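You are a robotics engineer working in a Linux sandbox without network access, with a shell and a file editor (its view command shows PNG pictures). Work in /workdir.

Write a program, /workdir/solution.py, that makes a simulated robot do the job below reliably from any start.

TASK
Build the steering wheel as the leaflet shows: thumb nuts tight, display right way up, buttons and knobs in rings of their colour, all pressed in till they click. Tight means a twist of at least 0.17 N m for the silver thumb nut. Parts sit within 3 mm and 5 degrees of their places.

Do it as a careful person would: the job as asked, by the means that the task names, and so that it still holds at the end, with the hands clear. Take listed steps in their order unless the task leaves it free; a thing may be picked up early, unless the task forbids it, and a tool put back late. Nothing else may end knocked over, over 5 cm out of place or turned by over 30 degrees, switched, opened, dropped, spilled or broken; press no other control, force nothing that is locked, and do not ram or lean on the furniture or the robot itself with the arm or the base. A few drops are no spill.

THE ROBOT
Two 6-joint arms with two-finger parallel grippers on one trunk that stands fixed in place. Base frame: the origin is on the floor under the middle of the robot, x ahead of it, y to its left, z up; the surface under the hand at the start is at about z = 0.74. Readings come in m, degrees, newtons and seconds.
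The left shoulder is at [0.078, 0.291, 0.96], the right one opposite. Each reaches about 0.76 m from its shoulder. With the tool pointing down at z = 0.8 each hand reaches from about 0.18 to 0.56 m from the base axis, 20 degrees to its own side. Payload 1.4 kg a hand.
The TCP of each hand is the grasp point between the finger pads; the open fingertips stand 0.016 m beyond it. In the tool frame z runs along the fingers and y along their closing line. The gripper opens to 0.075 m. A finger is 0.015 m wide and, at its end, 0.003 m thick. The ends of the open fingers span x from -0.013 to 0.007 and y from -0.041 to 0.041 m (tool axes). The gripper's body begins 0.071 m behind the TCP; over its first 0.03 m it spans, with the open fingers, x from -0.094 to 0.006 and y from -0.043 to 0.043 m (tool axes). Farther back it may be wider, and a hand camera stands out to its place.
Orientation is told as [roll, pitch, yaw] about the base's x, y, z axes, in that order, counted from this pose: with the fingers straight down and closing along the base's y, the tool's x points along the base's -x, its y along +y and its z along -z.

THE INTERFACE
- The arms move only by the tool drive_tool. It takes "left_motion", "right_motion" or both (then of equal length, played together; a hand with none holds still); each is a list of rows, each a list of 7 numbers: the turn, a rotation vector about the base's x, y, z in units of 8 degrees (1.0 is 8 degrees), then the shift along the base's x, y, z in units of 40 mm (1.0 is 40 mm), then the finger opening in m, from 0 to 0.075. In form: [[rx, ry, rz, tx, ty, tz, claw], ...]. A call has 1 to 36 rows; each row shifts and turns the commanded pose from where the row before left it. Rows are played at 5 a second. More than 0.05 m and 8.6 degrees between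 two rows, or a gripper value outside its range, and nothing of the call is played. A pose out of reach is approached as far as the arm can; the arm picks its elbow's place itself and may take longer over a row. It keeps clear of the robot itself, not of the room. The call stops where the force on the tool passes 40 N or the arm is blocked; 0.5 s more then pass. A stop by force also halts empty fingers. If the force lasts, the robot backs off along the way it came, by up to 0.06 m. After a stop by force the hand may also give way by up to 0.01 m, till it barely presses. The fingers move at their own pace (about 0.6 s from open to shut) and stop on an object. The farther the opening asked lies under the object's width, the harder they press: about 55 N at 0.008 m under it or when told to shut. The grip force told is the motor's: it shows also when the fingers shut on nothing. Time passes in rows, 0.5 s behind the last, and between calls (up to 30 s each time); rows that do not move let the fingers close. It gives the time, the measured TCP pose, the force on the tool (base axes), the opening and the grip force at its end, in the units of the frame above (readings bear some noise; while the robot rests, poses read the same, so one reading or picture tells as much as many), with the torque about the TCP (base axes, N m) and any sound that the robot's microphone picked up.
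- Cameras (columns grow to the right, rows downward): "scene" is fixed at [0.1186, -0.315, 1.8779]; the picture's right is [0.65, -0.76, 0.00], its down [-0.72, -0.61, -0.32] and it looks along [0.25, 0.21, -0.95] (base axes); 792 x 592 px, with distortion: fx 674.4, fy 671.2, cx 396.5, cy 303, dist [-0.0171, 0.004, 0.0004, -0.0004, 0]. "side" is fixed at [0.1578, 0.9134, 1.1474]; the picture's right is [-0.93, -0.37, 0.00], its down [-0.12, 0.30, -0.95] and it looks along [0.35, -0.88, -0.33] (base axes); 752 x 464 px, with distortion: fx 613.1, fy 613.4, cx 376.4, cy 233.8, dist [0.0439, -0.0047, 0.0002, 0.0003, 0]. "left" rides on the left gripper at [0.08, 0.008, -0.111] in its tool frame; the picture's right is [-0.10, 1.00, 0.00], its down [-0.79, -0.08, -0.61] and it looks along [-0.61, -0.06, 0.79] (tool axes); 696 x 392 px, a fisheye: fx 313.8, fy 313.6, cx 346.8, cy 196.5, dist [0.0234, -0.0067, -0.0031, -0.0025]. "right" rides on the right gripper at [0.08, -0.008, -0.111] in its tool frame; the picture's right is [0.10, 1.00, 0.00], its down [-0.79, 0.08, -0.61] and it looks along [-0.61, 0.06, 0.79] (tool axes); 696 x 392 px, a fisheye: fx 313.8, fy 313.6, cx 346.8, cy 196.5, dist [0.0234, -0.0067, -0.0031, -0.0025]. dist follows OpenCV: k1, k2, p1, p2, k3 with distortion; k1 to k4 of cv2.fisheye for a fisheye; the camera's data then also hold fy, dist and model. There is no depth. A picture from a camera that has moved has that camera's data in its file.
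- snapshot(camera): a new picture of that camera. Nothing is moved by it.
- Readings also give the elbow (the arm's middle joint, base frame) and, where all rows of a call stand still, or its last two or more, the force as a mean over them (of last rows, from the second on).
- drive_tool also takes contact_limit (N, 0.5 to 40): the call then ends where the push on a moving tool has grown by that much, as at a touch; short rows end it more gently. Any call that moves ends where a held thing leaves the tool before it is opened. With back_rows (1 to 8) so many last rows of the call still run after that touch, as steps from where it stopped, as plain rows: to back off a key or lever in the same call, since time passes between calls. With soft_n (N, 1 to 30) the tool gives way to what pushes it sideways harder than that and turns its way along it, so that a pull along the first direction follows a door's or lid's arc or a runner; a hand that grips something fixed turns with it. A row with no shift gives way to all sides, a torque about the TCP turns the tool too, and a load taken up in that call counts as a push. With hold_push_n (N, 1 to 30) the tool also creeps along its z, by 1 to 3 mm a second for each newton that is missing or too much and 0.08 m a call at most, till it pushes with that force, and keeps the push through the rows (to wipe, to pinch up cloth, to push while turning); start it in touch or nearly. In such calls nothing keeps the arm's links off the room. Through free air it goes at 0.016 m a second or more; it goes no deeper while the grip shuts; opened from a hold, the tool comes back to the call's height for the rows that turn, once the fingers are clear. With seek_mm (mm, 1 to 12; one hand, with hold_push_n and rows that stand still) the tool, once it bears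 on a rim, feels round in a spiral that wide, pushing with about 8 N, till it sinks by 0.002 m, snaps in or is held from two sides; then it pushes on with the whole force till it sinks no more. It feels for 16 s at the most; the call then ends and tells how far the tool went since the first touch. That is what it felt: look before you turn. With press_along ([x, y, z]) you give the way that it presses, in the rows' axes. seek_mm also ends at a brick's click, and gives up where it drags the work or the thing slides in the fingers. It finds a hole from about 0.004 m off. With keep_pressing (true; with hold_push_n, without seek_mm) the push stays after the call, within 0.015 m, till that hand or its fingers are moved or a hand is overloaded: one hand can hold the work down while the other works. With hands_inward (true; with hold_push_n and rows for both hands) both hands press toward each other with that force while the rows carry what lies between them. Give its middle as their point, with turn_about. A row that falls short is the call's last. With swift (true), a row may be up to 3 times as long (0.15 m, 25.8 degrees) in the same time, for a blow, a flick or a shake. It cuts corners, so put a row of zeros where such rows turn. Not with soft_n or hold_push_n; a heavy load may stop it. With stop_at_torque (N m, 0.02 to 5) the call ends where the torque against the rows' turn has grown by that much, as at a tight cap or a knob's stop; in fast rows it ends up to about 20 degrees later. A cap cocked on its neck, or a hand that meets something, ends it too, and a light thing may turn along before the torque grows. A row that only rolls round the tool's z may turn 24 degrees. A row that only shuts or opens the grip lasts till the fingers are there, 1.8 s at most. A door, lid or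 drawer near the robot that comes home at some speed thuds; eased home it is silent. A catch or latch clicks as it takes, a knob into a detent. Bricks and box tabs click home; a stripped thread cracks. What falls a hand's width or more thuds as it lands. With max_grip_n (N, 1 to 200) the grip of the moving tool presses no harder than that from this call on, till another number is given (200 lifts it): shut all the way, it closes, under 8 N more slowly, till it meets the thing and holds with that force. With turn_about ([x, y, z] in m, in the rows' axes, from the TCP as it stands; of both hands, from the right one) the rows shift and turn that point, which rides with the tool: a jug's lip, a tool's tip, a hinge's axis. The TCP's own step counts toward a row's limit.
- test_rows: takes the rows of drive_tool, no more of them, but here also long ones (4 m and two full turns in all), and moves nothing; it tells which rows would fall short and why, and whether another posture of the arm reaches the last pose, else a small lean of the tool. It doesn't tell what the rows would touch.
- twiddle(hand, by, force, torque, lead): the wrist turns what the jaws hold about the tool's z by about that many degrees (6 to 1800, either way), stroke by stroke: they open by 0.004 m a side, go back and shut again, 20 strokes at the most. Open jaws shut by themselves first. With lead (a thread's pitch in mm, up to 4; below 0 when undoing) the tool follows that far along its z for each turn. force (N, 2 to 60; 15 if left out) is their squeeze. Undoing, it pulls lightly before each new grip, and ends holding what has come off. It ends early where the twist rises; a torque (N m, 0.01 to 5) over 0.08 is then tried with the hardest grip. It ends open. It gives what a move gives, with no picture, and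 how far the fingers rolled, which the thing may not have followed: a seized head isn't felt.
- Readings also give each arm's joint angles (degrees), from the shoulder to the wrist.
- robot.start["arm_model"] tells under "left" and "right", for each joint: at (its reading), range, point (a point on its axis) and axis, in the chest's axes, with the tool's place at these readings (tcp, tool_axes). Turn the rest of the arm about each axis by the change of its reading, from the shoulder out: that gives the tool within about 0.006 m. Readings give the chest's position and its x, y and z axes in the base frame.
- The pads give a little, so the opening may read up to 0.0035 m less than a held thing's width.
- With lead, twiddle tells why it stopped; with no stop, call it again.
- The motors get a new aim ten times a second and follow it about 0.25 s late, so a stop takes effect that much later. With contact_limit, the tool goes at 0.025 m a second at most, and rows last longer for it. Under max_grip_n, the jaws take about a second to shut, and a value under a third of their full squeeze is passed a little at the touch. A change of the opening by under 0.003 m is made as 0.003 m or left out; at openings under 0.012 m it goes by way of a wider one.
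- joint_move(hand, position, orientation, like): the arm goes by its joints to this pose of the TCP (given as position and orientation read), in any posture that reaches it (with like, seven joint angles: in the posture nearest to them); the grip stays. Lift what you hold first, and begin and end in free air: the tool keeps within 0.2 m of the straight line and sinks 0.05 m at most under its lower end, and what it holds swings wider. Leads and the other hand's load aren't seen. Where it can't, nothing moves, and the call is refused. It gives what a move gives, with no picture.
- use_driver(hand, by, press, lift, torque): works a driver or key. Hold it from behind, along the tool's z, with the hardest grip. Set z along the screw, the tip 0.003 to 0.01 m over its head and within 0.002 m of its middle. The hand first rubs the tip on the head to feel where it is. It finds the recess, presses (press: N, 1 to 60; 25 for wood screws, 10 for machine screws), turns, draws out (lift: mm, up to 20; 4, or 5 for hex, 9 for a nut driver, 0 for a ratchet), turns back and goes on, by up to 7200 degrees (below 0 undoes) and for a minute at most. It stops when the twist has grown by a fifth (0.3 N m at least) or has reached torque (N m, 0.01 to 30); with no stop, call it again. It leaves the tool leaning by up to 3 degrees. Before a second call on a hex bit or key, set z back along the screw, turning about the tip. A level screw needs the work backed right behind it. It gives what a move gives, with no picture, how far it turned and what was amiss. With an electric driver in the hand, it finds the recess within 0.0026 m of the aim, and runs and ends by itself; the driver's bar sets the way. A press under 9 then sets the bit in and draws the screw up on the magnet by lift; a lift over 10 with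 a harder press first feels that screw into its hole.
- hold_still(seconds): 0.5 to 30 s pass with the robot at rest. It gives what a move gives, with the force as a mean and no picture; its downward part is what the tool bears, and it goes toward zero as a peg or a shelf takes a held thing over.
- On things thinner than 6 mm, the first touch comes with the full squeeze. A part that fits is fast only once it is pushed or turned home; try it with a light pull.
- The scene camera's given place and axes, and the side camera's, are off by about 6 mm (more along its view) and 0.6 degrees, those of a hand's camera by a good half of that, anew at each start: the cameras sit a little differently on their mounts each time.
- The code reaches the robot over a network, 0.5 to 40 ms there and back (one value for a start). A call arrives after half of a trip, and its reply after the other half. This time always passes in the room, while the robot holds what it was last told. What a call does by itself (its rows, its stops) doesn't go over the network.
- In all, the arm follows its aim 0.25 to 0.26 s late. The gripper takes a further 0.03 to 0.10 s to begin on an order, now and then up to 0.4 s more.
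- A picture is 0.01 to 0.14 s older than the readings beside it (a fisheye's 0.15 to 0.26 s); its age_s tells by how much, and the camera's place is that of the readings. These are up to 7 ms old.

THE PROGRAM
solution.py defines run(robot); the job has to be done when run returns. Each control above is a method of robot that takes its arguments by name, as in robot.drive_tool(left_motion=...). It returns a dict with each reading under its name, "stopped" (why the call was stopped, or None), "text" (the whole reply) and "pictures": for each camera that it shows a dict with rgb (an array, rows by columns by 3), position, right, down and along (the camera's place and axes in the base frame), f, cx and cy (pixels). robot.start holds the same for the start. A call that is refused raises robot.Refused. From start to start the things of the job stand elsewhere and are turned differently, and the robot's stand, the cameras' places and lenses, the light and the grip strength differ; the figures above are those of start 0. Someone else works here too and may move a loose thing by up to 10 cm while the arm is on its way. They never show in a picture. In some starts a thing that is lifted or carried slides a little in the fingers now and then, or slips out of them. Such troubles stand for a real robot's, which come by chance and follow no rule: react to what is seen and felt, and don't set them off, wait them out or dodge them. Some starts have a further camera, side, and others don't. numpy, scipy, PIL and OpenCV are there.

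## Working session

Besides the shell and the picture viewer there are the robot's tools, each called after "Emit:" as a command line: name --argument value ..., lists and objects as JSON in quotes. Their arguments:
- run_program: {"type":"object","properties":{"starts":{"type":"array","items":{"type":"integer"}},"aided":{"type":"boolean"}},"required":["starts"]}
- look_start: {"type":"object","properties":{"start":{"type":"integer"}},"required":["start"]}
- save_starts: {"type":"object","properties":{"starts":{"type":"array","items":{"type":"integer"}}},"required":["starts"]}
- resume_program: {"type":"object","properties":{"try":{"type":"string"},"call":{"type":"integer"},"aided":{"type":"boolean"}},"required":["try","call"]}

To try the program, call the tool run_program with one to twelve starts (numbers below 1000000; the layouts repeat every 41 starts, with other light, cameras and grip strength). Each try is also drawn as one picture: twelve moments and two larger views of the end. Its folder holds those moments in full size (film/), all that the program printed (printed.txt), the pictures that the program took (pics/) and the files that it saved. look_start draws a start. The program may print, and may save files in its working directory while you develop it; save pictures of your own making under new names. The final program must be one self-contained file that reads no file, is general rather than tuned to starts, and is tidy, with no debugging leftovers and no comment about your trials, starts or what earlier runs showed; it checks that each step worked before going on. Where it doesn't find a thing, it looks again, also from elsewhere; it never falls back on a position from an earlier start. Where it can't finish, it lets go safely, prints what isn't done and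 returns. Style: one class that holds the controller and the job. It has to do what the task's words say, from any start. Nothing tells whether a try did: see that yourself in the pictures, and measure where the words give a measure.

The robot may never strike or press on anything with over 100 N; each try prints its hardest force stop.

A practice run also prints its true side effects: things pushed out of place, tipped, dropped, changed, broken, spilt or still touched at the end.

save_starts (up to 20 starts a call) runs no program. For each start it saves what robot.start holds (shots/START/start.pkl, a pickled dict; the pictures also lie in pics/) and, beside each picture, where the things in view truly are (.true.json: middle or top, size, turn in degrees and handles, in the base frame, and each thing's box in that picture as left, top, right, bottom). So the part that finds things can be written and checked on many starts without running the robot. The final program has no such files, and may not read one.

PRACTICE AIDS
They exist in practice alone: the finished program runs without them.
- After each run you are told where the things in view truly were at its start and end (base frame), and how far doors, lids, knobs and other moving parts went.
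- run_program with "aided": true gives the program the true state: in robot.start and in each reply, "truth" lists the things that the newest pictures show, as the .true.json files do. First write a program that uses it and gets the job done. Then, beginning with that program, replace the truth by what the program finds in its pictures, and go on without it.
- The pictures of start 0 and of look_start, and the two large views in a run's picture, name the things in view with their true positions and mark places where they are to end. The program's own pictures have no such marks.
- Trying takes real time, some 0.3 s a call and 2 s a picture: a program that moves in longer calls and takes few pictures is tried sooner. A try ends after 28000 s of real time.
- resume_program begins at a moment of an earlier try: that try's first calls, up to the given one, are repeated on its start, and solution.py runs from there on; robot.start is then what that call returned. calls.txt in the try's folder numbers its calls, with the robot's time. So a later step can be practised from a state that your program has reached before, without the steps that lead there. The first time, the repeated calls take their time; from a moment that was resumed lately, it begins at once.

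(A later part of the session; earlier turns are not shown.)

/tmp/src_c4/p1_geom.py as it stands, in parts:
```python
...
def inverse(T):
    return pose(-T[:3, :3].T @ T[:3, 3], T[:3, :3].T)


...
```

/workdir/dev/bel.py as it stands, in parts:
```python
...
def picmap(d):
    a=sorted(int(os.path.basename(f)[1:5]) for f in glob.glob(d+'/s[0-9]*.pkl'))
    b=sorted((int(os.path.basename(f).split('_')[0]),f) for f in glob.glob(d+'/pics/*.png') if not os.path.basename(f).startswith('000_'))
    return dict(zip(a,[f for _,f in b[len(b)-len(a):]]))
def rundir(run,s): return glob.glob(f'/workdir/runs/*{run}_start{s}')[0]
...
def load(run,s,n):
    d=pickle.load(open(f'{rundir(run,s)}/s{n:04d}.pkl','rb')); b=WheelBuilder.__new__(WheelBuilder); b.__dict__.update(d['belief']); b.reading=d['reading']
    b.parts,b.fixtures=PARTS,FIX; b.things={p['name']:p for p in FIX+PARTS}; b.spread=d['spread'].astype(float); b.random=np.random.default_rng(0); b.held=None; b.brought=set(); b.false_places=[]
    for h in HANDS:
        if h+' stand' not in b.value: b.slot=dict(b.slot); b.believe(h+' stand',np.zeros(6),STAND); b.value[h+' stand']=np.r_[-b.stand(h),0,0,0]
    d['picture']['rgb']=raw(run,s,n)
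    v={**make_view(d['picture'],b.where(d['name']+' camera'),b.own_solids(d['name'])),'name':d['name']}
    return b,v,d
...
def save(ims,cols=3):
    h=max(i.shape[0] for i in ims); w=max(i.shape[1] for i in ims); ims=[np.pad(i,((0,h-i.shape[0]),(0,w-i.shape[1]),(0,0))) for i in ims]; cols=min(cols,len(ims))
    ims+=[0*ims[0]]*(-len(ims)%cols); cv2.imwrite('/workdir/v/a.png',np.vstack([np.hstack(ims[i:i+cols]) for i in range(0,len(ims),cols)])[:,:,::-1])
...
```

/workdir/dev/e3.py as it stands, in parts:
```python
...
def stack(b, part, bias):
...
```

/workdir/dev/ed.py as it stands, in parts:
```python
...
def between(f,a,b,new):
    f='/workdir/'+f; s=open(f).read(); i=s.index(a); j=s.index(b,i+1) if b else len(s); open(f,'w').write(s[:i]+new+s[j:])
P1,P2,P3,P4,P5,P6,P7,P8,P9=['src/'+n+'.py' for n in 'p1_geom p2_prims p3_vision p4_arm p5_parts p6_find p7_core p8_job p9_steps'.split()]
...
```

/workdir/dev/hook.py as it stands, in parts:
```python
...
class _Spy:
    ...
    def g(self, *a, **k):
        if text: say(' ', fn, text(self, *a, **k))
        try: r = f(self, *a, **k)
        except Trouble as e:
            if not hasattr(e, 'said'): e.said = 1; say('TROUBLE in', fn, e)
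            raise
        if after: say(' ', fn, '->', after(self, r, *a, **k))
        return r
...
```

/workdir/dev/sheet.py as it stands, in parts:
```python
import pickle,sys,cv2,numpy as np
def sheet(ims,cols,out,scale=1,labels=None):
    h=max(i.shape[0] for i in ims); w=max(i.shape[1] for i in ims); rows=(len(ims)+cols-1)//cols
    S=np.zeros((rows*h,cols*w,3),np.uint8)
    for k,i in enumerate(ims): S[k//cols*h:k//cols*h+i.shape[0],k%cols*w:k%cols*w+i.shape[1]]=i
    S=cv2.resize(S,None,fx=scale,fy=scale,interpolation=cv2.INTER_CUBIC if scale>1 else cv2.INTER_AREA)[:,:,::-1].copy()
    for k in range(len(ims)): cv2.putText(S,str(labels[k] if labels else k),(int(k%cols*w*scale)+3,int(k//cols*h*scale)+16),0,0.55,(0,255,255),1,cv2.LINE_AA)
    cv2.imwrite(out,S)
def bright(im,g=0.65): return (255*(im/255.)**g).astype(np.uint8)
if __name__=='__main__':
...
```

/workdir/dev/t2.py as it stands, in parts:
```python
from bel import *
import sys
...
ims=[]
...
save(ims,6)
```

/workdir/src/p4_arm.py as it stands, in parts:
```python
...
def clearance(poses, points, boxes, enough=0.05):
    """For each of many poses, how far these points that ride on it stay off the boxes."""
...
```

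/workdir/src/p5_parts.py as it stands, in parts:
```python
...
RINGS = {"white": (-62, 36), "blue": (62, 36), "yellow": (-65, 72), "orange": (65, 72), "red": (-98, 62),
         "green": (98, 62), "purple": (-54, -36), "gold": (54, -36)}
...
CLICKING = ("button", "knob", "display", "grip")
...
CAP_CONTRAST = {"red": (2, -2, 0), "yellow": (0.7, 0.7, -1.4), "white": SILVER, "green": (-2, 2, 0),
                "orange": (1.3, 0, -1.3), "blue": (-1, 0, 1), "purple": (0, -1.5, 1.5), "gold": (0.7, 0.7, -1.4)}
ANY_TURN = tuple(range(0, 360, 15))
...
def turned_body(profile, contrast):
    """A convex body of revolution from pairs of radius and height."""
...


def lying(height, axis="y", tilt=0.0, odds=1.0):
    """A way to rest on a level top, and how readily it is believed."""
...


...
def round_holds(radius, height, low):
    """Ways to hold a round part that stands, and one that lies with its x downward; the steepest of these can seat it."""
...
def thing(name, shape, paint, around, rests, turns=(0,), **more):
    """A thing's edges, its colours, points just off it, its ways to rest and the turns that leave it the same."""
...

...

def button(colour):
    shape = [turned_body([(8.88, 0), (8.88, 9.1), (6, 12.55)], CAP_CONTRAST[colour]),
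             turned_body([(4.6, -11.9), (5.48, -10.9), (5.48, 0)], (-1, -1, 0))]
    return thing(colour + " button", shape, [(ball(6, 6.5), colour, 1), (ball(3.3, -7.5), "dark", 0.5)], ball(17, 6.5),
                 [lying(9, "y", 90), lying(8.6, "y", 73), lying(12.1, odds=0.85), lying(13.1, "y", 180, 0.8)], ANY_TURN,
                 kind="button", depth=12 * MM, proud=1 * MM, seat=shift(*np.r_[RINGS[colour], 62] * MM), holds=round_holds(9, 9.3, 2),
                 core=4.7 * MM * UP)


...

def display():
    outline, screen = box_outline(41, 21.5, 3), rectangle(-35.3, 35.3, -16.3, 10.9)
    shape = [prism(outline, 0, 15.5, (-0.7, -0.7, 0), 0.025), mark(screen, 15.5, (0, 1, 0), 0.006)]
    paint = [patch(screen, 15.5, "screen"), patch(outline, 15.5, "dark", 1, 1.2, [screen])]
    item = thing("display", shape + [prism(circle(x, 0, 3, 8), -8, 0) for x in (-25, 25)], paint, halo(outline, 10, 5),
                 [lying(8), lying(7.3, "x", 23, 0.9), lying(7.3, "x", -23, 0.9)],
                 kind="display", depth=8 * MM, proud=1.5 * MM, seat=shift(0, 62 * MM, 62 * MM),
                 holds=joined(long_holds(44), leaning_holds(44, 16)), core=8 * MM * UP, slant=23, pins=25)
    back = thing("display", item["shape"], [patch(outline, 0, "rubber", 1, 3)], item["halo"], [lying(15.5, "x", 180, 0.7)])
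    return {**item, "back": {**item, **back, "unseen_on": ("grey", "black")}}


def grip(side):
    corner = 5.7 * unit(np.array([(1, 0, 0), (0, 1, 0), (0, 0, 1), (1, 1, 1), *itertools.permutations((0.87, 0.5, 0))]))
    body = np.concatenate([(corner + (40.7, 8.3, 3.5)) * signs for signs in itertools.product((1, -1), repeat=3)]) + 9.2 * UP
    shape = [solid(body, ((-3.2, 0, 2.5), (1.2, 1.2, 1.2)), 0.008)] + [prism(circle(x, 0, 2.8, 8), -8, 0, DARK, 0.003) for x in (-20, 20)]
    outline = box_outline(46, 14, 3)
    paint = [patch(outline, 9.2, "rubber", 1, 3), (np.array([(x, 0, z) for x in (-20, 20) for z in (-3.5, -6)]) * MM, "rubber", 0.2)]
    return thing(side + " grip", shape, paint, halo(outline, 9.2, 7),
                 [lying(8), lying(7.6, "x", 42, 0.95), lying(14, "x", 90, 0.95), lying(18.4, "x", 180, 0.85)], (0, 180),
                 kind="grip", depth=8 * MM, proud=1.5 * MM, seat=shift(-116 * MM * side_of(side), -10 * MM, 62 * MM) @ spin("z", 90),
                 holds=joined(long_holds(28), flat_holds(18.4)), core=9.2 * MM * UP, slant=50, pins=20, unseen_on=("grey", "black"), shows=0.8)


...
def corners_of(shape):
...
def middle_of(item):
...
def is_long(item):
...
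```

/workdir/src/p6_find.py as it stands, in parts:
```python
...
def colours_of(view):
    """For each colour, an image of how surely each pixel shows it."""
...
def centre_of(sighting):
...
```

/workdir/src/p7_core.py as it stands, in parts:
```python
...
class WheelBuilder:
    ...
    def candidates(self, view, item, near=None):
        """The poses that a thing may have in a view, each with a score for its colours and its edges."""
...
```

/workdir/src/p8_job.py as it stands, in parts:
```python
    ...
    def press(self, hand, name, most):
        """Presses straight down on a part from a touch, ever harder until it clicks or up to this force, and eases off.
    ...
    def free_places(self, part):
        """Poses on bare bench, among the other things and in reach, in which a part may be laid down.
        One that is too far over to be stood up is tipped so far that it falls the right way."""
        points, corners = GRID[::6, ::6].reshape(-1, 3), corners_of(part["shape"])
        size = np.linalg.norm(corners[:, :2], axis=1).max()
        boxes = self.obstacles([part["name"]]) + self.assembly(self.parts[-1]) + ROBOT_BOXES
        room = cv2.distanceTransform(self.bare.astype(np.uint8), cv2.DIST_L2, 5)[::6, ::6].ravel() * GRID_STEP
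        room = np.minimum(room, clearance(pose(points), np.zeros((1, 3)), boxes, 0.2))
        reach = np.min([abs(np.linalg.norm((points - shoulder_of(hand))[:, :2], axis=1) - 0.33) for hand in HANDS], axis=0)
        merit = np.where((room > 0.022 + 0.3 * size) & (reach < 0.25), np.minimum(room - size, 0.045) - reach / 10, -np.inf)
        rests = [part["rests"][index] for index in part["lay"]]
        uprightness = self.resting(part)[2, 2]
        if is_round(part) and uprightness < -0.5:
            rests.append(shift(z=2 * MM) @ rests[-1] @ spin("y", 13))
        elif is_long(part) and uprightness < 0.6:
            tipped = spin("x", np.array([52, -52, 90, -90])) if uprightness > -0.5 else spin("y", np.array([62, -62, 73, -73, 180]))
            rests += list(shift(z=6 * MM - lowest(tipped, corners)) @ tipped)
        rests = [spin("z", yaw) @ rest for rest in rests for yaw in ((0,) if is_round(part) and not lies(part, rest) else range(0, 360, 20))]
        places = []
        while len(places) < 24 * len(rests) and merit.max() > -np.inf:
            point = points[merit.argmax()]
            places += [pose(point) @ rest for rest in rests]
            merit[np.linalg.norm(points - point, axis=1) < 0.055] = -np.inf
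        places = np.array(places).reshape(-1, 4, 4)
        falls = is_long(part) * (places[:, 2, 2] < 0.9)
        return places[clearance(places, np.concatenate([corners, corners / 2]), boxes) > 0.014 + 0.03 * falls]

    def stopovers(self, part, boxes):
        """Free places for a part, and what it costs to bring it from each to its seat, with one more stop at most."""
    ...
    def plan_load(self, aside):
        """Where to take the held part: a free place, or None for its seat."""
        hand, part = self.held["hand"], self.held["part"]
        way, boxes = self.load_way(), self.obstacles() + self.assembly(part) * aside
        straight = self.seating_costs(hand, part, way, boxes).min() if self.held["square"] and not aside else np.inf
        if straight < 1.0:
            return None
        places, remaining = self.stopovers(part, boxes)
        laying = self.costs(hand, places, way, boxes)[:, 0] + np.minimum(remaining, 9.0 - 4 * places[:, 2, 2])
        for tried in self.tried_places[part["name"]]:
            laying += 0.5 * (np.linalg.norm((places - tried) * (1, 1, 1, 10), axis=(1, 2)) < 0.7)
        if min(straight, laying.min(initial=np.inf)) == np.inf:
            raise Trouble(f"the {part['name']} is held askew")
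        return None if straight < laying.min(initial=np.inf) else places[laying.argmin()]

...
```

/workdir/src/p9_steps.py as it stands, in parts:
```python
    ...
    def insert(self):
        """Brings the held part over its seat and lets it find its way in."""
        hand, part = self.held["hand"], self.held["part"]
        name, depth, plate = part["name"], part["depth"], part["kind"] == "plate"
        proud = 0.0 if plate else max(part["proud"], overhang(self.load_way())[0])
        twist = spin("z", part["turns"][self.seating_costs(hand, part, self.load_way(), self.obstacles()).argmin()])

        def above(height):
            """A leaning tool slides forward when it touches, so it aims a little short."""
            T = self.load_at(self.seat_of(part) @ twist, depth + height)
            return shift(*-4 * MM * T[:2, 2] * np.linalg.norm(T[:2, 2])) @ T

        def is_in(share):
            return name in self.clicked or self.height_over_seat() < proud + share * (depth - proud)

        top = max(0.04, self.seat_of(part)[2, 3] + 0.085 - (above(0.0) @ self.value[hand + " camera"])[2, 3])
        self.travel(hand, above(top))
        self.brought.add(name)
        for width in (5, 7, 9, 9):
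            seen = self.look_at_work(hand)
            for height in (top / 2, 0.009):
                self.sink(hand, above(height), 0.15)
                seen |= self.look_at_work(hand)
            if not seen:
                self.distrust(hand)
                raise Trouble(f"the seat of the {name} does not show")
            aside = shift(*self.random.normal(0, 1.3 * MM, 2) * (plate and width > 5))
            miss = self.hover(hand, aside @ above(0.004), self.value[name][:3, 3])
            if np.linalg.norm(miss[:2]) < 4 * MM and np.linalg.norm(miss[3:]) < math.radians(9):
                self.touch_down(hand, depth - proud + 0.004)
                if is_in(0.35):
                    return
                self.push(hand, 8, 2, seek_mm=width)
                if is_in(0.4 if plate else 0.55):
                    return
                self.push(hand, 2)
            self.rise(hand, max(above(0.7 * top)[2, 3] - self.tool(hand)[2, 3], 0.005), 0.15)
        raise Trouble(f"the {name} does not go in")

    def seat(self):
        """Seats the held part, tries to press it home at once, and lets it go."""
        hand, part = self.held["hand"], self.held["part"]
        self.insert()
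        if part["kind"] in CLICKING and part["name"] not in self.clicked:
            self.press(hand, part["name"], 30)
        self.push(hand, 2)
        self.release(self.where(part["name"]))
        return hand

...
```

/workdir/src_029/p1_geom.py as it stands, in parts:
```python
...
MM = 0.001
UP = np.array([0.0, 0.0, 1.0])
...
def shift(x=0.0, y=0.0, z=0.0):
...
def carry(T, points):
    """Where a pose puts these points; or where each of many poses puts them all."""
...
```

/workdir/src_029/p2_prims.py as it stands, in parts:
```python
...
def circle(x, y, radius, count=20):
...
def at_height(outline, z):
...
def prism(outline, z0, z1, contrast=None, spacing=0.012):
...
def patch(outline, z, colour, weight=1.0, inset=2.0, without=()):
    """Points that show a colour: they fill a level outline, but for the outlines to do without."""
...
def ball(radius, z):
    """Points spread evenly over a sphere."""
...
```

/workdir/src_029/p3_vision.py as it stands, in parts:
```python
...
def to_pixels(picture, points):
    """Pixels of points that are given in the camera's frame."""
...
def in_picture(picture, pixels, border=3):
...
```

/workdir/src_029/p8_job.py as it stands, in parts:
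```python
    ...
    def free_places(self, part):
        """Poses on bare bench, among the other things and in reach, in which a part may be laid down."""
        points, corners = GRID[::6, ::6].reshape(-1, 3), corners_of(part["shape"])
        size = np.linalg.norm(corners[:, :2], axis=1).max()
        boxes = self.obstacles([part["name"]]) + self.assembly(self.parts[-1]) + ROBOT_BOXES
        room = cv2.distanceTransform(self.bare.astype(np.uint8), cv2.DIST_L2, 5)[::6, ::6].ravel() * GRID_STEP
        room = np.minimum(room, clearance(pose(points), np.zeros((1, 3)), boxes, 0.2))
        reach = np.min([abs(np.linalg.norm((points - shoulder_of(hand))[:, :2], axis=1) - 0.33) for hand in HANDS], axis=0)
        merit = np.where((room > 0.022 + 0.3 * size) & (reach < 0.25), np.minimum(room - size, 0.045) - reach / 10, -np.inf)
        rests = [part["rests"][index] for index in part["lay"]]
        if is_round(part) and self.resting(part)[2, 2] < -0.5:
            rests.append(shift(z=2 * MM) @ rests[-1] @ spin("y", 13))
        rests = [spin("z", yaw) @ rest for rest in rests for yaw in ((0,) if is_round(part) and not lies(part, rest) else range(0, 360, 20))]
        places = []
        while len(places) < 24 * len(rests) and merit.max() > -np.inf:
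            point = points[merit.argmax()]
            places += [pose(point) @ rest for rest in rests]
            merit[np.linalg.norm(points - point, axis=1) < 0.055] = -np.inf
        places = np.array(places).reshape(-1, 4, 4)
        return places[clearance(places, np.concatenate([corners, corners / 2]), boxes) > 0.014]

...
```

```bash
cd /workdir; cp -r src src_032; cat > /tmp/e1.py <<'EOF'
import sys; sys.path.insert(0,'dev'); from ed import *
# 1: soft cost for tipped places
sub(P8,'''        falls = is_long(part) * (places[:, 2, 2] < 0.9)
        return places[clearance(places, np.concatenate([corners, corners / 2]), boxes) > 0.014 + 0.03 * falls]''',
'''        return places[clearance(places, np.concatenate([corners, corners / 2]), boxes) > 0.014]''')
sub(P8,'''        for tried in self.tried_places[part["name"]]:
''','''        falls = is_long(part) * (places[:, 2, 2] < 0.9)
        laying += 20 * falls * (0.05 - clearance(places, corners_of(part["shape"]), boxes))
        for tried in self.tried_places[part["name"]]:
''')
# 2: press inside the insert loop
sub(P9,'''        """Brings the held part over its seat and lets it find its way in."""''','''        """Brings the held part over its seat, lets it find its way in, and tries to press it home."""''')
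sub(P9,'''        top = max(0.04,''','''        def goes_in(share):
            if not is_in(share):
                return False
            if part["kind"] not in CLICKING or name in self.clicked:
                return True
            self.press(hand, name, 30)
            return is_in(0.35)

        top = max(0.04,''')
sub(P9,'''                if is_in(0.35):
                    return
''','''                if goes_in(0.35):
                    return
''')
sub(P9,'if is_in(0.4 if plate else 0.55):','if goes_in(0.4 if plate else 0.55):')
sub(P9,'''        """Seats the held part, tries to press it home at once, and lets it go."""
        hand, part = self.held["hand"], self.held["part"]
        self.insert()
        if part["kind"] in CLICKING and part["name"] not in self.clicked:
            self.press(hand, part["name"], 30)
''','''        """Seats the held part and lets it go."""
        hand, part = self.held["hand"], self.held["part"]
        self.insert()
''')
EOF
python /tmp/e1.py; cat dev/core.py; cd dev; python t2.py 032 23 927 990 "purple knob" 644,-87,751; cp ../v/a.png ../v/b.png; python t2.py 032 34 833 864 "white button" 591,-100,752; cp ../v/a.png ../v/c.png; python - <<'EOF'
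import cv2,numpy as np
a,b=cv2.imread('/workdir/v/b.png'),cv2.imread('/workdir/v/c.png')
w=max(a.shape[1],b.shape[1]); cv2.imwrite('/workdir/v/a.png',np.vstack([np.pad(i,((0,0),(0,w-i.shape[1]),(0,0))) for i in (a,b)]))
EOF
```

```text
import pickle,sys
import glob
exec(compile(''.join(open(f).read() for f in sorted(glob.glob('/workdir/src/p*.py'))),'src','exec'))
from sheet import sheet,bright
DOWN=np.diag([-1.,1.,-1.])
def read(r,h): return pose(r[h+'_position'],Rotation.from_euler('xyz',r[h+'_orientation'],degrees=True).as_matrix()@DOWN)
def gripper(w,g=0.0):
    S=[]
    for s in (1,-1):
        h=w*500
        P=[(7,0,16),(-4,0,16),(7,2.5,16),(-4,2.5,16),(7,0,-62),(7,30,-62),(-75,0,-62),(-75,28,-62)]
        S.append(solid([(x,s*(y+h),z) for x,y,z in P]))
    S.append(prism(rectangle(-94,12,-70,70),-90,-56))
    return S
def hview(l,camera=None):
    p=l['pic']; C=told_camera(p); U,_,V=np.linalg.svd(C[:3,:3]); C[:3,:3]=U@V
    if l['cam'] not in HANDS: return make_view(p,C)
    T=read(l['read'],l['cam'])
    if camera is not None: T=camera@inverse(C)@T; C=camera
    return make_view(p,C,screens_of(gripper(l['read'][l['cam']+'_grip_width']),T))
def draw(view,shape,T,screens=(),k=2,im=None,crop=False):
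    if im is None: im=cv2.resize(bright(view['picture']['rgb'],.8),None,fx=k,fy=k,interpolation=cv2.INTER_CUBIC)
    t=edge_table(view,shape,T,screens,3)
    if t is None: return im
    ok=(t['weights']*np.exp(-.5*(t['offsets']/.8)**2)).sum(1)>.2
    for p,o in zip(t['pixels'],ok): cv2.circle(im,tuple(np.round(((p+.5)*k-.5)*8).astype(int)),8,(0,255,0) if o else (255,0,255),-1,cv2.LINE_AA,3)
    if crop:
        c=(t['pixels'].min(0)+t['pixels'].max(0))/2*k; im=cv2.getRectSubPix(im,(crop,crop),tuple(map(float,c)))
    return im
def cov(*s): 
    s=np.array(s,float); return np.diag(np.r_[s[:3]*MM,np.radians(s[3:])]**2)
def learn(build,par,free,obs,iters=4,spread=None,verbose=True,wide=0):
    """obs: list of [view, T_expected, T_fit]; joint refinement of the dimensions"""
    for it in range(iters):
        shape=build(par); alt=[build({**par,k:par[k]+1e-4}) for k in free]
        H=np.eye(len(free))*0.05; g=np.zeros(len(free)); rs=[]
        for o in obs:
            view,T0,T=o[:3]; sp=spread if len(o)<4 else o[3]
            w=max(1.0,(wide or 1.8)*(1-it/max(iters-3,1)))
            t=edge_table(view,shape,T,(),int(2.5*w+2))
            if t is None: continue
            T=o[2]=nudge(T,settle_edges(t,np.linalg.inv(sp),step_between(T,T0),[w]*4)[0])
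            t=edge_table(view,shape,T,(),int(2.5*w+2))
            if t is None: continue
            b=t['weights']*np.exp(-.5*(t['offsets']/w)**2); tot=b.sum(1); tr=tot/(tot+.15); r=(b*t['offsets']).sum(1)/(tot+1e-9)
            eye=carry(inverse(T),view['camera'][:3,3]); P0=visible_edges(shape,eye)[0]; Jp=np.zeros((len(r),len(free)))
            for j,a in enumerate(alt):
                P1=visible_edges(a,eye)[0]
                if P1.shape!=P0.shape: continue
                d=(P1-P0)[t['keep']]@T[:3,:3].T/1e-4; d[np.linalg.norm(d,axis=1)>0.02]=0
                Jp[:,j]=(d*t['jacobian'][:,:3]).sum(1)
            J=t['jacobian']; pri=np.linalg.inv(sp); A=J.T@(J*tr[:,None])+np.pad(pri,(0,1))+np.diag([0]*6+[10.]); B=J.T@(Jp*tr[:,None]); ga=J.T@(tr*r)+np.r_[pri@step_between(T,T0),0]
            H+=Jp.T@(Jp*tr[:,None])-B.T@np.linalg.solve(A,B); g+=Jp.T@(tr*r)-B.T@np.linalg.solve(A,ga); rs.append((np.sqrt((tr*r*r).sum()/tr.sum()),tr.mean()/.85))
        d=np.linalg.solve(H,g)
        for k,x in zip(free,d): par[k]+=x
    if verbose:
        print('rms,share',np.round(np.mean(rs,0),3),'min share',np.round(np.min(rs,0)[1],2)); sd=np.sqrt(np.diag(np.linalg.inv(H)))
        print(' '.join(f'{k}={par[k]:.2f}({s:.2f})' for k,s in zip(free,sd)))
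    return par
927 scene [607. 265.] [(np.int64(0), np.float64(0.71), np.float64(0.72), 0.97, 'TRUE'), (np.int64(1), np.float64(0.61), np.float64(0.63), 0.93, 'TRUE'), (np.int64(1), np.float64(0.58), np.float64(0.64), 0.82, 'TRUE')]
929 right [354. 116.] [(np.int64(0), np.float64(0.82), np.float64(0.87), 0.86, 'TRUE'), (np.int64(3), np.float64(0.63), np.float64(0.64), 0.94, 'TRUE'), (np.int64(1), np.float64(0.57), np.float64(0.63), 0.81, 'TRUE')]
931 right [357. 117.] [(np.int64(0), np.float64(0.84), np.float64(0.88), 0.89, 'TRUE'), (np.int64(3), np.float64(0.61), np.float64(0.62), 0.97, 'TRUE'), (np.int64(1), np.float64(0.57), np.float64(0.61), 0.86, 'TRUE')]
935 right [353.  92.] [(np.int64(0), np.float64(0.82), np.float64(0.88), 0.88, 'TRUE'), (np.int64(3), np.float64(0.62), np.float64(0.62), 0.98, 'TRUE'), (np.int64(1), np.float64(0.54), np.float64(0.64), 0.68, 'TRUE')]
938 right [357. 121.] [(np.int64(0), np.float64(0.75), np.float64(0.83), 0.81, 'TRUE'), (np.int64(3), np.float64(0.59), np.float64(0.61), 0.92, 'TRUE'), (np.int64(2), np.float64(0.55), np.float64(0.66), 0.67, 'TRUE')]
944 right [356. 113.] []
982 right [51. 77.] [(np.int64(0), np.float64(0.58), np.float64(0.76), 0.53, (443, 97, 817)), (np.int64(2), np.float64(0.46), np.float64(0.59), 0.57, (448, 102, 815)), (np.int64(1), np.float64(0.44), np.float64(0.56), 0.57, (449, 104, 813))]
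986 left [310. 271.] [(np.int64(0), np.float64(0.52), np.float64(0.67), 0.53, (447, 111, 817)), (np.int64(1), np.float64(0.43), np.float64(0.54), 0.62, (446, 110, 813)), (np.int64(2), np.float64(0.43), np.float64(0.6), 0.42, (448, 110, 815))]
988 left [309. 286.] [(np.int64(0), np.float64(0.5), np.float64(0.7), 0.42, (445, 111, 817)), (np.int64(2), np.float64(0.48), np.float64(0.64), 0.49, (445, 111, 815)), (np.int64(1), np.float64(0.43), np.float64(0.57), 0.52, (448, 110, 813))]
833 scene [445. 194.] [(np.int64(0), np.float64(0.53), np.float64(0.58), 0.85, (511, 66, 811)), (np.int64(1), np.float64(0.5), np.float64(0.59), 0.69, (512, 62, 813)), (np.int64(0), np.float64(0.49), np.float64(0.61), 0.6, (511, 64, 811))]
835 left [602. 217.] [(np.int64(1), np.float64(0.52), np.float64(0.64), 0.6, (510, 77, 813)), (np.int64(1), np.float64(0.49), np.float64(0.65), 0.5, (511, 74, 813)), (np.int64(0), np.float64(0.48), np.float64(0.62), 0.53, (509, 73, 811))]
837 left [470. 276.] [(np.int64(0), np.float64(0.51), np.float64(0.67), 0.52, (509, 76, 811)), (np.int64(1), np.float64(0.49), np.float64(0.61), 0.61, (508, 78, 813)), (np.int64(1), np.float64(0.46), np.float64(0.62), 0.48, (510, 75, 813))]
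839 left [361. 136.] [(np.int64(1), np.float64(0.22), np.float64(0.4), 0.1, (334, 329, 750)), (np.int64(0), np.float64(0.19), np.float64(0.3), 0.3, (307, 284, 749)), (np.int64(0), np.float64(0.19), np.float64(0.29), 0.26, (308, 275, 749))]
841 left [ 67. 160.] [(np.int64(1), np.float64(0.47), np.float64(0.63), 0.5, (512, 89, 813)), (np.int64(1), np.float64(0.47), np.float64(0.67), 0.4, (511, 92, 813)), (np.int64(0), np.float64(0.44), np.float64(0.63), 0.41, (514, 90, 811))]
842 scene [445. 194.] [(np.int64(0), np.float64(0.53), np.float64(0.58), 0.85, (511, 66, 811)), (np.int64(0), np.float64(0.49), np.float64(0.61), 0.59, (511, 64, 811)), (np.int64(1), np.float64(0.47), np.float64(0.6), 0.56, (511, 65, 813))]
846 left [165. 263.] [(np.int64(1), np.float64(0.37), np.float64(0.48), 0.54, (401, 143, 758)), (np.int64(0), np.float64(0.36), np.float64(0.49), 0.49, (403, 143, 756)), (np.int64(0), np.float64(0.35), np.float64(0.48), 0.46, (404, 141, 756))]
851 right [60. 91.] [(np.int64(0), np.float64(0.48), np.float64(0.6), 0.61, (511, 54, 811)), (np.int64(1), np.float64(0.46), np.float64(0.65), 0.43, (509, 52, 813)), (np.int64(0), np.float64(0.45), np.float64(0.61), 0.48, (510, 57, 811))]
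853 right [116. 133.] [(np.int64(0), np.float64(0.38), np.float64(0.47), 0.6, (439, -56, 811)), (np.int64(0), np.float64(0.38), np.float64(0.5), 0.52, (696, -210, 749)), (np.int64(0), np.float64(0.37), np.float64(0.46), 0.59, (695, -207, 749))]
855 right [266. 120.] [(np.int64(-1), np.float64(0.29), np.float64(0.37), 0.56, (293, 128, 764)), (np.int64(1), np.float64(0.28), np.float64(0.38), 0.49, (563, -251, 762)), (np.int64(1), np.float64(0.26), np.float64(0.38), 0.36, (567, -248, 762))]
857 right [478. 185.] [(np.int64(1), np.float64(0.45), np.float64(0.47), 0.9, (676, 112, 750)), (np.int64(0), np.float64(0.31), np.float64(0.4), 0.54, (494, -36, 819)), (np.int64(0), np.float64(0.23), np.float64(0.46), 0.0, (677, 117, 749))]
858 scene [445. 194.] [(np.int64(0), np.float64(0.53), np.float64(0.58), 0.85, (511, 67, 811)), (np.int64(1), np.float64(0.51), np.float64(0.6), 0.69, (512, 62, 813)), (np.int64(1), np.float64(0.49), np.float64(0.55), 0.77, (512, 65, 813))]
860 right [648. 154.] [(np.int64(1), np.float64(0.4), np.float64(0.43), 0.83, (573, -119, 762)), (np.int64(0), np.float64(0.39), np.float64(0.44), 0.81, (574, -119, 761)), (np.int64(0), np.float64(0.33), np.float64(0.38), 0.71, (575, -120, 761))]
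862 right [418. 237.] []
```

View /workdir/v/a.png

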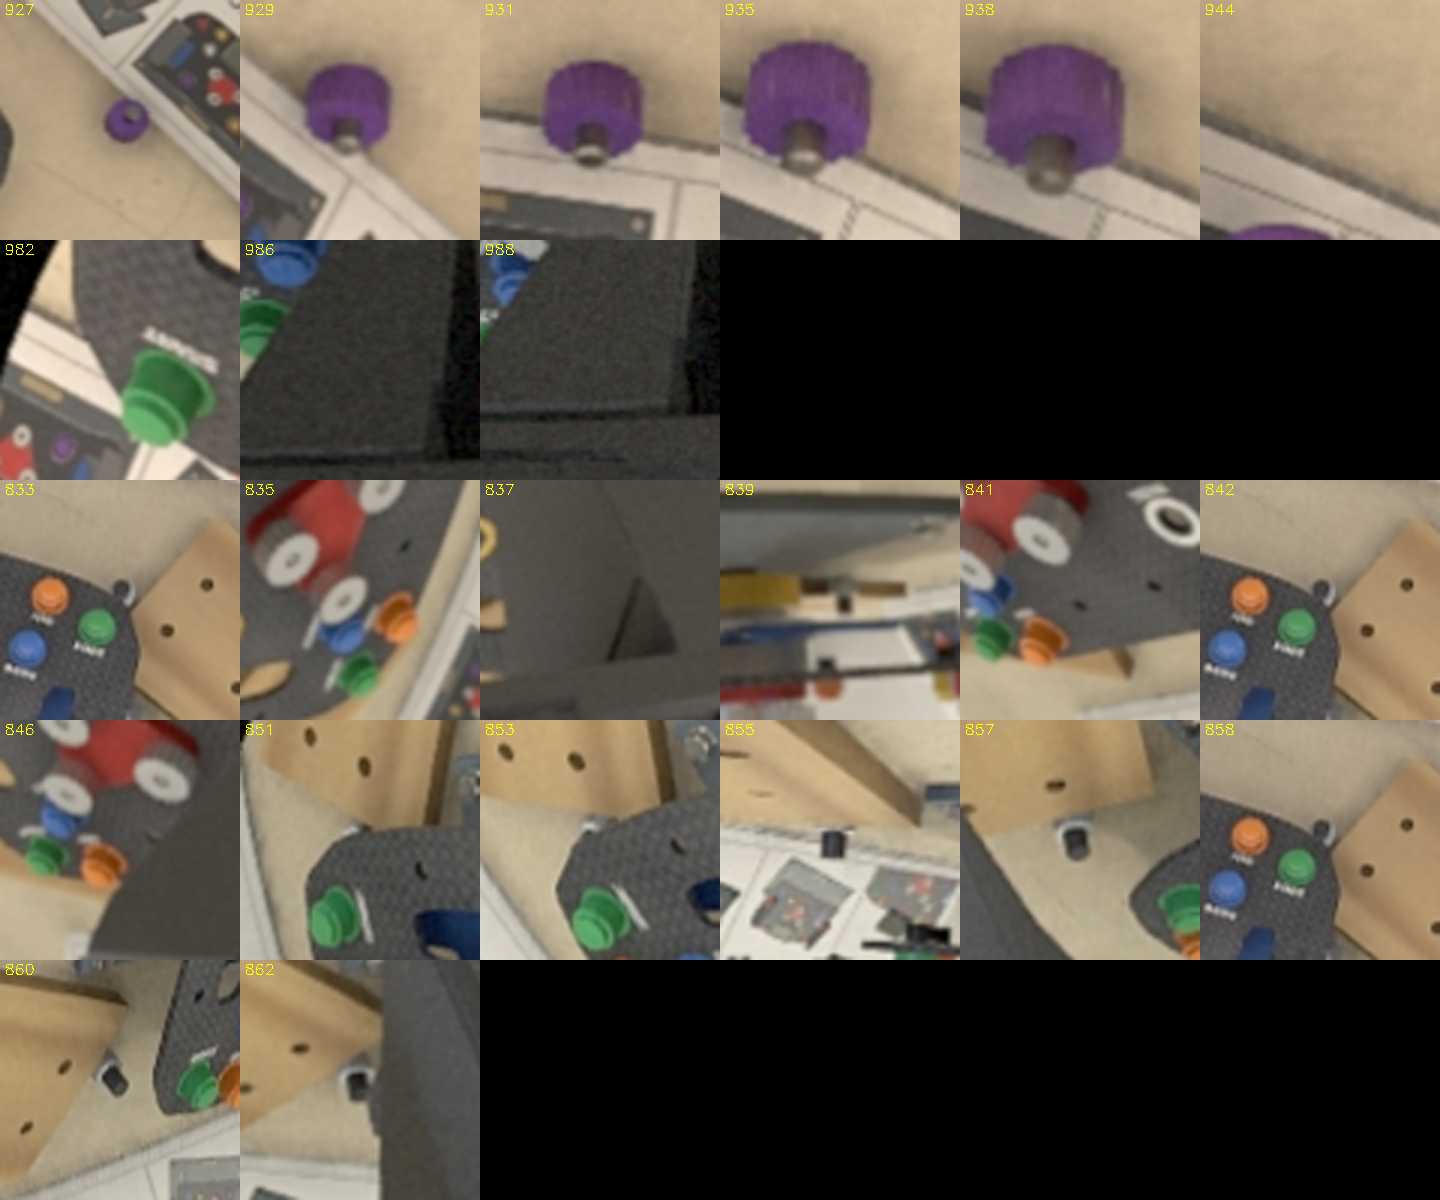

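```bash
cd /workdir; cat > /tmp/e2.py <<'EOF'
import sys; sys.path.insert(0,'dev'); from ed import *
between(P5,'def button(colour):','def display():','''def with_back(item, paint, rest, **more):
    """A part that shows other colours when it lies upside down."""
    return {**item, "back": {**item, "paint": paint, "rests": [rest[0]], "odds": [rest[1]], **more}}


def button(colour):
    shape = [turned_body([(8.88, 0), (8.88, 9.1), (6, 12.55)], CAP_CONTRAST[colour]),
             turned_body([(4.6, -11.9), (5.48, -10.9), (5.48, 0)], (-1, -1, 0))]
    item = thing(colour + " button", shape, [(ball(6, 6.5), colour, 1), (ball(3.3, -7.5), "dark", 0.5)], ball(17, 6.5),
                 [lying(9, "y", 90), lying(8.6, "y", 73), lying(12.1, odds=0.85)], ANY_TURN,
                 kind="button", depth=12 * MM, proud=1 * MM, seat=shift(*np.r_[RINGS[colour], 62] * MM), holds=round_holds(9, 9.3, 2),
                 core=4.7 * MM * UP)
    paint = [(ball(3.8, -7), "dark", 0.7), (at_height(circle(0, 0, 7.3, 30), 3.5) * MM, colour, 1)]
    return with_back(item, paint, lying(13.1, "y", 180), halo=at_height(circle(0, 0, 15, 40), 6) * MM)


def knob(colour):
    shape = [turned_body([(11.1, 0), (11.1, 11.3), (8.6, 14)], CAP_CONTRAST[colour]), prism(circle(0, 0, 4, 8), -8, 0)]
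    paint = [patch(circle(0, 0, 11), 7, colour), patch(circle(0, 0, 4), 12.5, colour, 0.6, 0)]
    return thing(colour + " knob", shape, paint, ball(20, 7),
                 [lying(8), lying(11.1, "y", 90, 0.8), lying(8.4, "y", 49, 0.8), lying(14, "y", 180, 0.88)], ANY_TURN,
                 kind="knob", depth=8 * MM, proud=1 * MM, seat=shift(*np.r_[RINGS[colour], 62] * MM), holds=round_holds(11, 11.3, 2.5),
                 core=5.7 * MM * UP, lay=[0, 1])


''')
between(P5,'    back = thing("display"','\n\ndef grip(side)','''    return with_back(item, [patch(outline, 0, "rubber", 1, 3)], lying(15.5, "x", 180, 0.7), unseen_on=("grey", "black"))
''')
EOF
python /tmp/e2.py; grep -n "def between" -A8 dev/ed.py; sed -n '/^def with_back/,/^def grip/p' src/p5_parts.py | tail -22
cat > dev/t2.py <<'EOF'
from bel import *
import sys
run,s,a,z,name=sys.argv[1],int(sys.argv[2]),int(sys.argv[3]),int(sys.argv[4]),sys.argv[5]
P=np.array([float(x) for x in sys.argv[6].split(',')])/1e3
ims=[]
for n in sorted(picmap(rundir(run,s))):
    if not a<=n<=z: continue
    b,v,d=load(run,s,n); b.known=set(b.known)-{name}; item=b.things[name]; b.lost={name}
    px=to_pixels(v['picture'],carry(inverse(v['camera']),P))
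    if not in_picture(v['picture'],px): continue
    c=b.candidates(v,item)
    print(n,d['name'][0],' | '.join('%s%d %.2f p%.2f e%.2f %s'%('r' if o['item'] is item else 'B',o['rest'],o['score'],o['paint'],o['share'],'TRUE t%.0f z%.0f'%(math.degrees(math.acos(min(1,o['pose'][2,2]))),o['pose'][2,3]*1e3) if np.linalg.norm(carry(o['pose'],middle_of(item))-P)<.02 else tuple((centre_of(o)*1e3).round().astype(int).tolist())) for o in sorted(c,key=lambda o:-o['score'])[:3]))
    k=int(sys.argv[7]) if len(sys.argv)>7 else 80
    im=cv2.getRectSubPix(v['picture']['rgb'],(k,k),tuple(map(float,px))); im=cv2.resize((255*(im/255.)**.7).astype(np.uint8),(240,240),interpolation=cv2.INTER_CUBIC); cv2.putText(im,str(n),(4,14),0,.5,(255,255,0)); ims.append(im)
save(ims,6)
EOF
cd dev; python t2.py 032 23 927 940 "purple knob" 644,-87,751;  python t2.py 032 34 833 864 "white button" 591,-100,752; python t2.py 029 29 778 795 "blue button" 374,-81,752; python t2.py 027 5 834 850 "orange button" 338,-337,752
```

```text
3:def between(f,a,b,new):
4-    f='/workdir/'+f; s=open(f).read(); i=s.index(a); j=s.index(b,i+1) if b else len(s); open(f,'w').write(s[:i]+new+s[j:])
5-P1,P2,P3,P4,P5,P6,P7,P8,P9=['src/'+n+'.py' for n in 'p1_geom p2_prims p3_vision p4_arm p5_parts p6_find p7_core p8_job p9_steps'.split()]
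6-HOOK='dev/hook.py'

def knob(colour):
    shape = [turned_body([(11.1, 0), (11.1, 11.3), (8.6, 14)], CAP_CONTRAST[colour]), prism(circle(0, 0, 4, 8), -8, 0)]
    paint = [patch(circle(0, 0, 11), 7, colour), patch(circle(0, 0, 4), 12.5, colour, 0.6, 0)]
    return thing(colour + " knob", shape, paint, ball(20, 7),
                 [lying(8), lying(11.1, "y", 90, 0.8), lying(8.4, "y", 49, 0.8), lying(14, "y", 180, 0.88)], ANY_TURN,
                 kind="knob", depth=8 * MM, proud=1 * MM, seat=shift(*np.r_[RINGS[colour], 62] * MM), holds=round_holds(11, 11.3, 2.5),
                 core=5.7 * MM * UP, lay=[0, 1])


def display():
    outline, screen = box_outline(41, 21.5, 3), rectangle(-35.3, 35.3, -16.3, 10.9)
    shape = [prism(outline, 0, 15.5, (-0.7, -0.7, 0), 0.025), mark(screen, 15.5, (0, 1, 0), 0.006)]
    paint = [patch(screen, 15.5, "screen"), patch(outline, 15.5, "dark", 1, 1.2, [screen])]
    item = thing("display", shape + [prism(circle(x, 0, 3, 8), -8, 0) for x in (-25, 25)], paint, halo(outline, 10, 5),
                 [lying(8), lying(7.3, "x", 23, 0.9), lying(7.3, "x", -23, 0.9)],
                 kind="display", depth=8 * MM, proud=1.5 * MM, seat=shift(0, 62 * MM, 62 * MM),
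                 holds=joined(long_holds(44), leaning_holds(44, 16)), core=8 * MM * UP, slant=23, pins=25)
    return with_back(item, [patch(outline, 0, "rubber", 1, 3)], lying(15.5, "x", 180, 0.7), unseen_on=("grey", "black"))


def grip(side):
927 s r0 0.72 p0.74 e0.97 TRUE t0 z748 | r3 0.69 p0.70 e0.98 TRUE t180 z754 | r1 0.64 p0.68 e0.89 TRUE t90 z751
929 r r0 0.81 p0.87 e0.85 TRUE t0 z748 | r3 0.74 p0.76 e0.94 TRUE t180 z754 | r1 0.62 p0.68 e0.81 TRUE t90 z751
931 r r0 0.83 p0.88 e0.89 TRUE t0 z748 | r3 0.73 p0.74 e0.98 TRUE t180 z754 | r1 0.62 p0.67 e0.86 TRUE t90 z751
935 r r0 0.82 p0.87 e0.87 TRUE t0 z748 | r3 0.72 p0.73 e0.98 TRUE t180 z754 | r1 0.57 p0.69 e0.65 TRUE t90 z751
938 r r0 0.79 p0.88 e0.81 TRUE t0 z748 | r3 0.69 p0.72 e0.92 TRUE t180 z754 | r1 0.56 p0.67 e0.66 TRUE t90 z751
833 s r0 0.53 p0.58 e0.85 (511, 66, 811) | r1 0.50 p0.59 e0.69 (512, 62, 813) | r0 0.49 p0.61 e0.60 (511, 64, 811)
835 l r1 0.52 p0.64 e0.60 (510, 77, 813) | r1 0.49 p0.65 e0.50 (511, 74, 813) | r0 0.48 p0.62 e0.53 (509, 73, 811)
837 l r0 0.51 p0.67 e0.52 (509, 76, 811) | r1 0.49 p0.61 e0.61 (508, 78, 813) | r1 0.46 p0.62 e0.48 (510, 75, 813)
839 l B0 0.47 p0.67 e0.39 (323, -57, 760) | B0 0.42 p0.64 e0.31 (324, -32, 760) | r1 0.22 p0.40 e0.10 (334, 329, 750)
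841 l r1 0.47 p0.63 e0.50 (512, 89, 813) | r1 0.47 p0.67 e0.40 (511, 92, 813) | r0 0.44 p0.63 e0.41 (514, 90, 811)
842 s r0 0.53 p0.58 e0.85 (511, 66, 811) | r0 0.49 p0.61 e0.59 (511, 64, 811) | r1 0.47 p0.60 e0.56 (511, 65, 813)
846 l r1 0.37 p0.48 e0.54 (401, 143, 758) | r0 0.36 p0.49 e0.49 (403, 143, 756) | r0 0.35 p0.48 e0.46 (404, 141, 756)
851 r r0 0.48 p0.60 e0.61 (511, 54, 811) | r1 0.46 p0.65 e0.43 (509, 52, 813) | r0 0.45 p0.61 e0.48 (510, 57, 811)
853 r r0 0.38 p0.47 e0.60 (439, -56, 811) | r0 0.38 p0.50 e0.52 (696, -210, 749) | r0 0.37 p0.46 e0.59 (695, -207, 749)
855 r B0 0.35 p0.52 e0.34 (244, 60, 760) | r-1 0.29 p0.37 e0.56 (293, 128, 764) | r1 0.28 p0.38 e0.49 (563, -251, 762)
857 r r1 0.45 p0.47 e0.90 (676, 112, 750) | r0 0.31 p0.40 e0.54 (494, -36, 819) | B0 0.30 p0.31 e0.96 TRUE t180 z753
858 s r0 0.53 p0.58 e0.85 (511, 67, 811) | r1 0.51 p0.60 e0.69 (512, 62, 813) | r1 0.49 p0.55 e0.77 (512, 65, 813)
860 r r1 0.40 p0.43 e0.83 (573, -119, 762) | r0 0.39 p0.44 e0.81 (574, -119, 761) | r0 0.33 p0.38 e0.71 (575, -120, 761)
862 r B0 0.32 p0.33 e0.91 (574, -111, 772) | B0 0.17 p0.26 e0.32 (513, 42, 822)
778 s r1 0.55 p0.68 e0.61 (499, -11, 812) | r1 0.50 p0.68 e0.49 (460, -11, 812) | r1 0.49 p0.71 e0.39 (498, -9, 812)
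780 l r1 0.23 p0.40 e0.17 (461, 8, 812) | r0 0.23 p0.39 e0.16 (464, 8, 811) | r0 0.23 p0.36 e0.25 (468, 1, 811)
782 l r0 0.69 p0.75 e0.84 TRUE t90 z749 | r1 0.67 p0.76 e0.75 TRUE t73 z749 | B0 0.60 p0.63 e0.90 TRUE t180 z753
785 r r1 0.70 p0.77 e0.82 TRUE t73 z749 | r0 0.63 p0.75 e0.67 TRUE t90 z749 | r1 0.47 p0.67 e0.39 (515, -159, 812)
787 r r1 0.65 p0.73 e0.78 TRUE t73 z749 | r0 0.64 p0.75 e0.71 TRUE t90 z749 | B0 0.55 p0.65 e0.70 TRUE t180 z753
789 r r1 0.68 p0.75 e0.81 TRUE t73 z749 | r0 0.66 p0.77 e0.71 TRUE t90 z749 | B0 0.56 p0.65 e0.72 TRUE t180 z753
792 r B0 0.86 p0.96 e0.78 TRUE t180 z753 | r0 0.57 p0.70 e0.64 TRUE t90 z749 | r0 0.54 p0.70 e0.55 TRUE t90 z749
794 r r0 0.59 p0.81 e0.46 TRUE t90 z749 | r0 0.50 p0.64 e0.56 TRUE t90 z749 | r1 0.45 p0.65 e0.40 TRUE t73 z749
834 s r1 0.43 p0.48 e0.79 (558, -158, 813) | r0 0.40 p0.47 e0.68 (559, -158, 811) | r1 0.39 p0.46 e0.71 TRUE t73 z749
```

```bash
cd /workdir/dev; cat > t3.py <<'EOF'
from bel import *
ims=[]
for run,s,n,name,P in [('032',34,857,'white button',(591,-100)),('032',34,860,'white button',(591,-100)),('032',34,862,'white button',(591,-100)),('029',29,782,'blue button',(374,-81)),('029',29,785,'blue button',(374,-81)),('029',29,789,'blue button',(374,-81))]:
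    b,v,d=load(run,s,n); item=b.things[name]; col=colours_of(v); P=np.r_[P,752]/1e3
    px=to_pixels(v['picture'],carry(inverse(v['camera']),P)); g=lambda im:cv2.resize(cv2.getRectSubPix(im,(60,60),tuple(map(float,px))),(240,240),interpolation=cv2.INTER_CUBIC)
    ims.append(g((255*(v['picture']['rgb']/255.)**.7).astype(np.uint8)))
    m=np.stack([col[name.split()[0]],col['dark'],col['bench']*.6],-1); ims.append(g((255*np.clip(m,0,1)).astype(np.uint8)))
save(ims,6)
EOF
python t3.py
```

```text
(no output)
```

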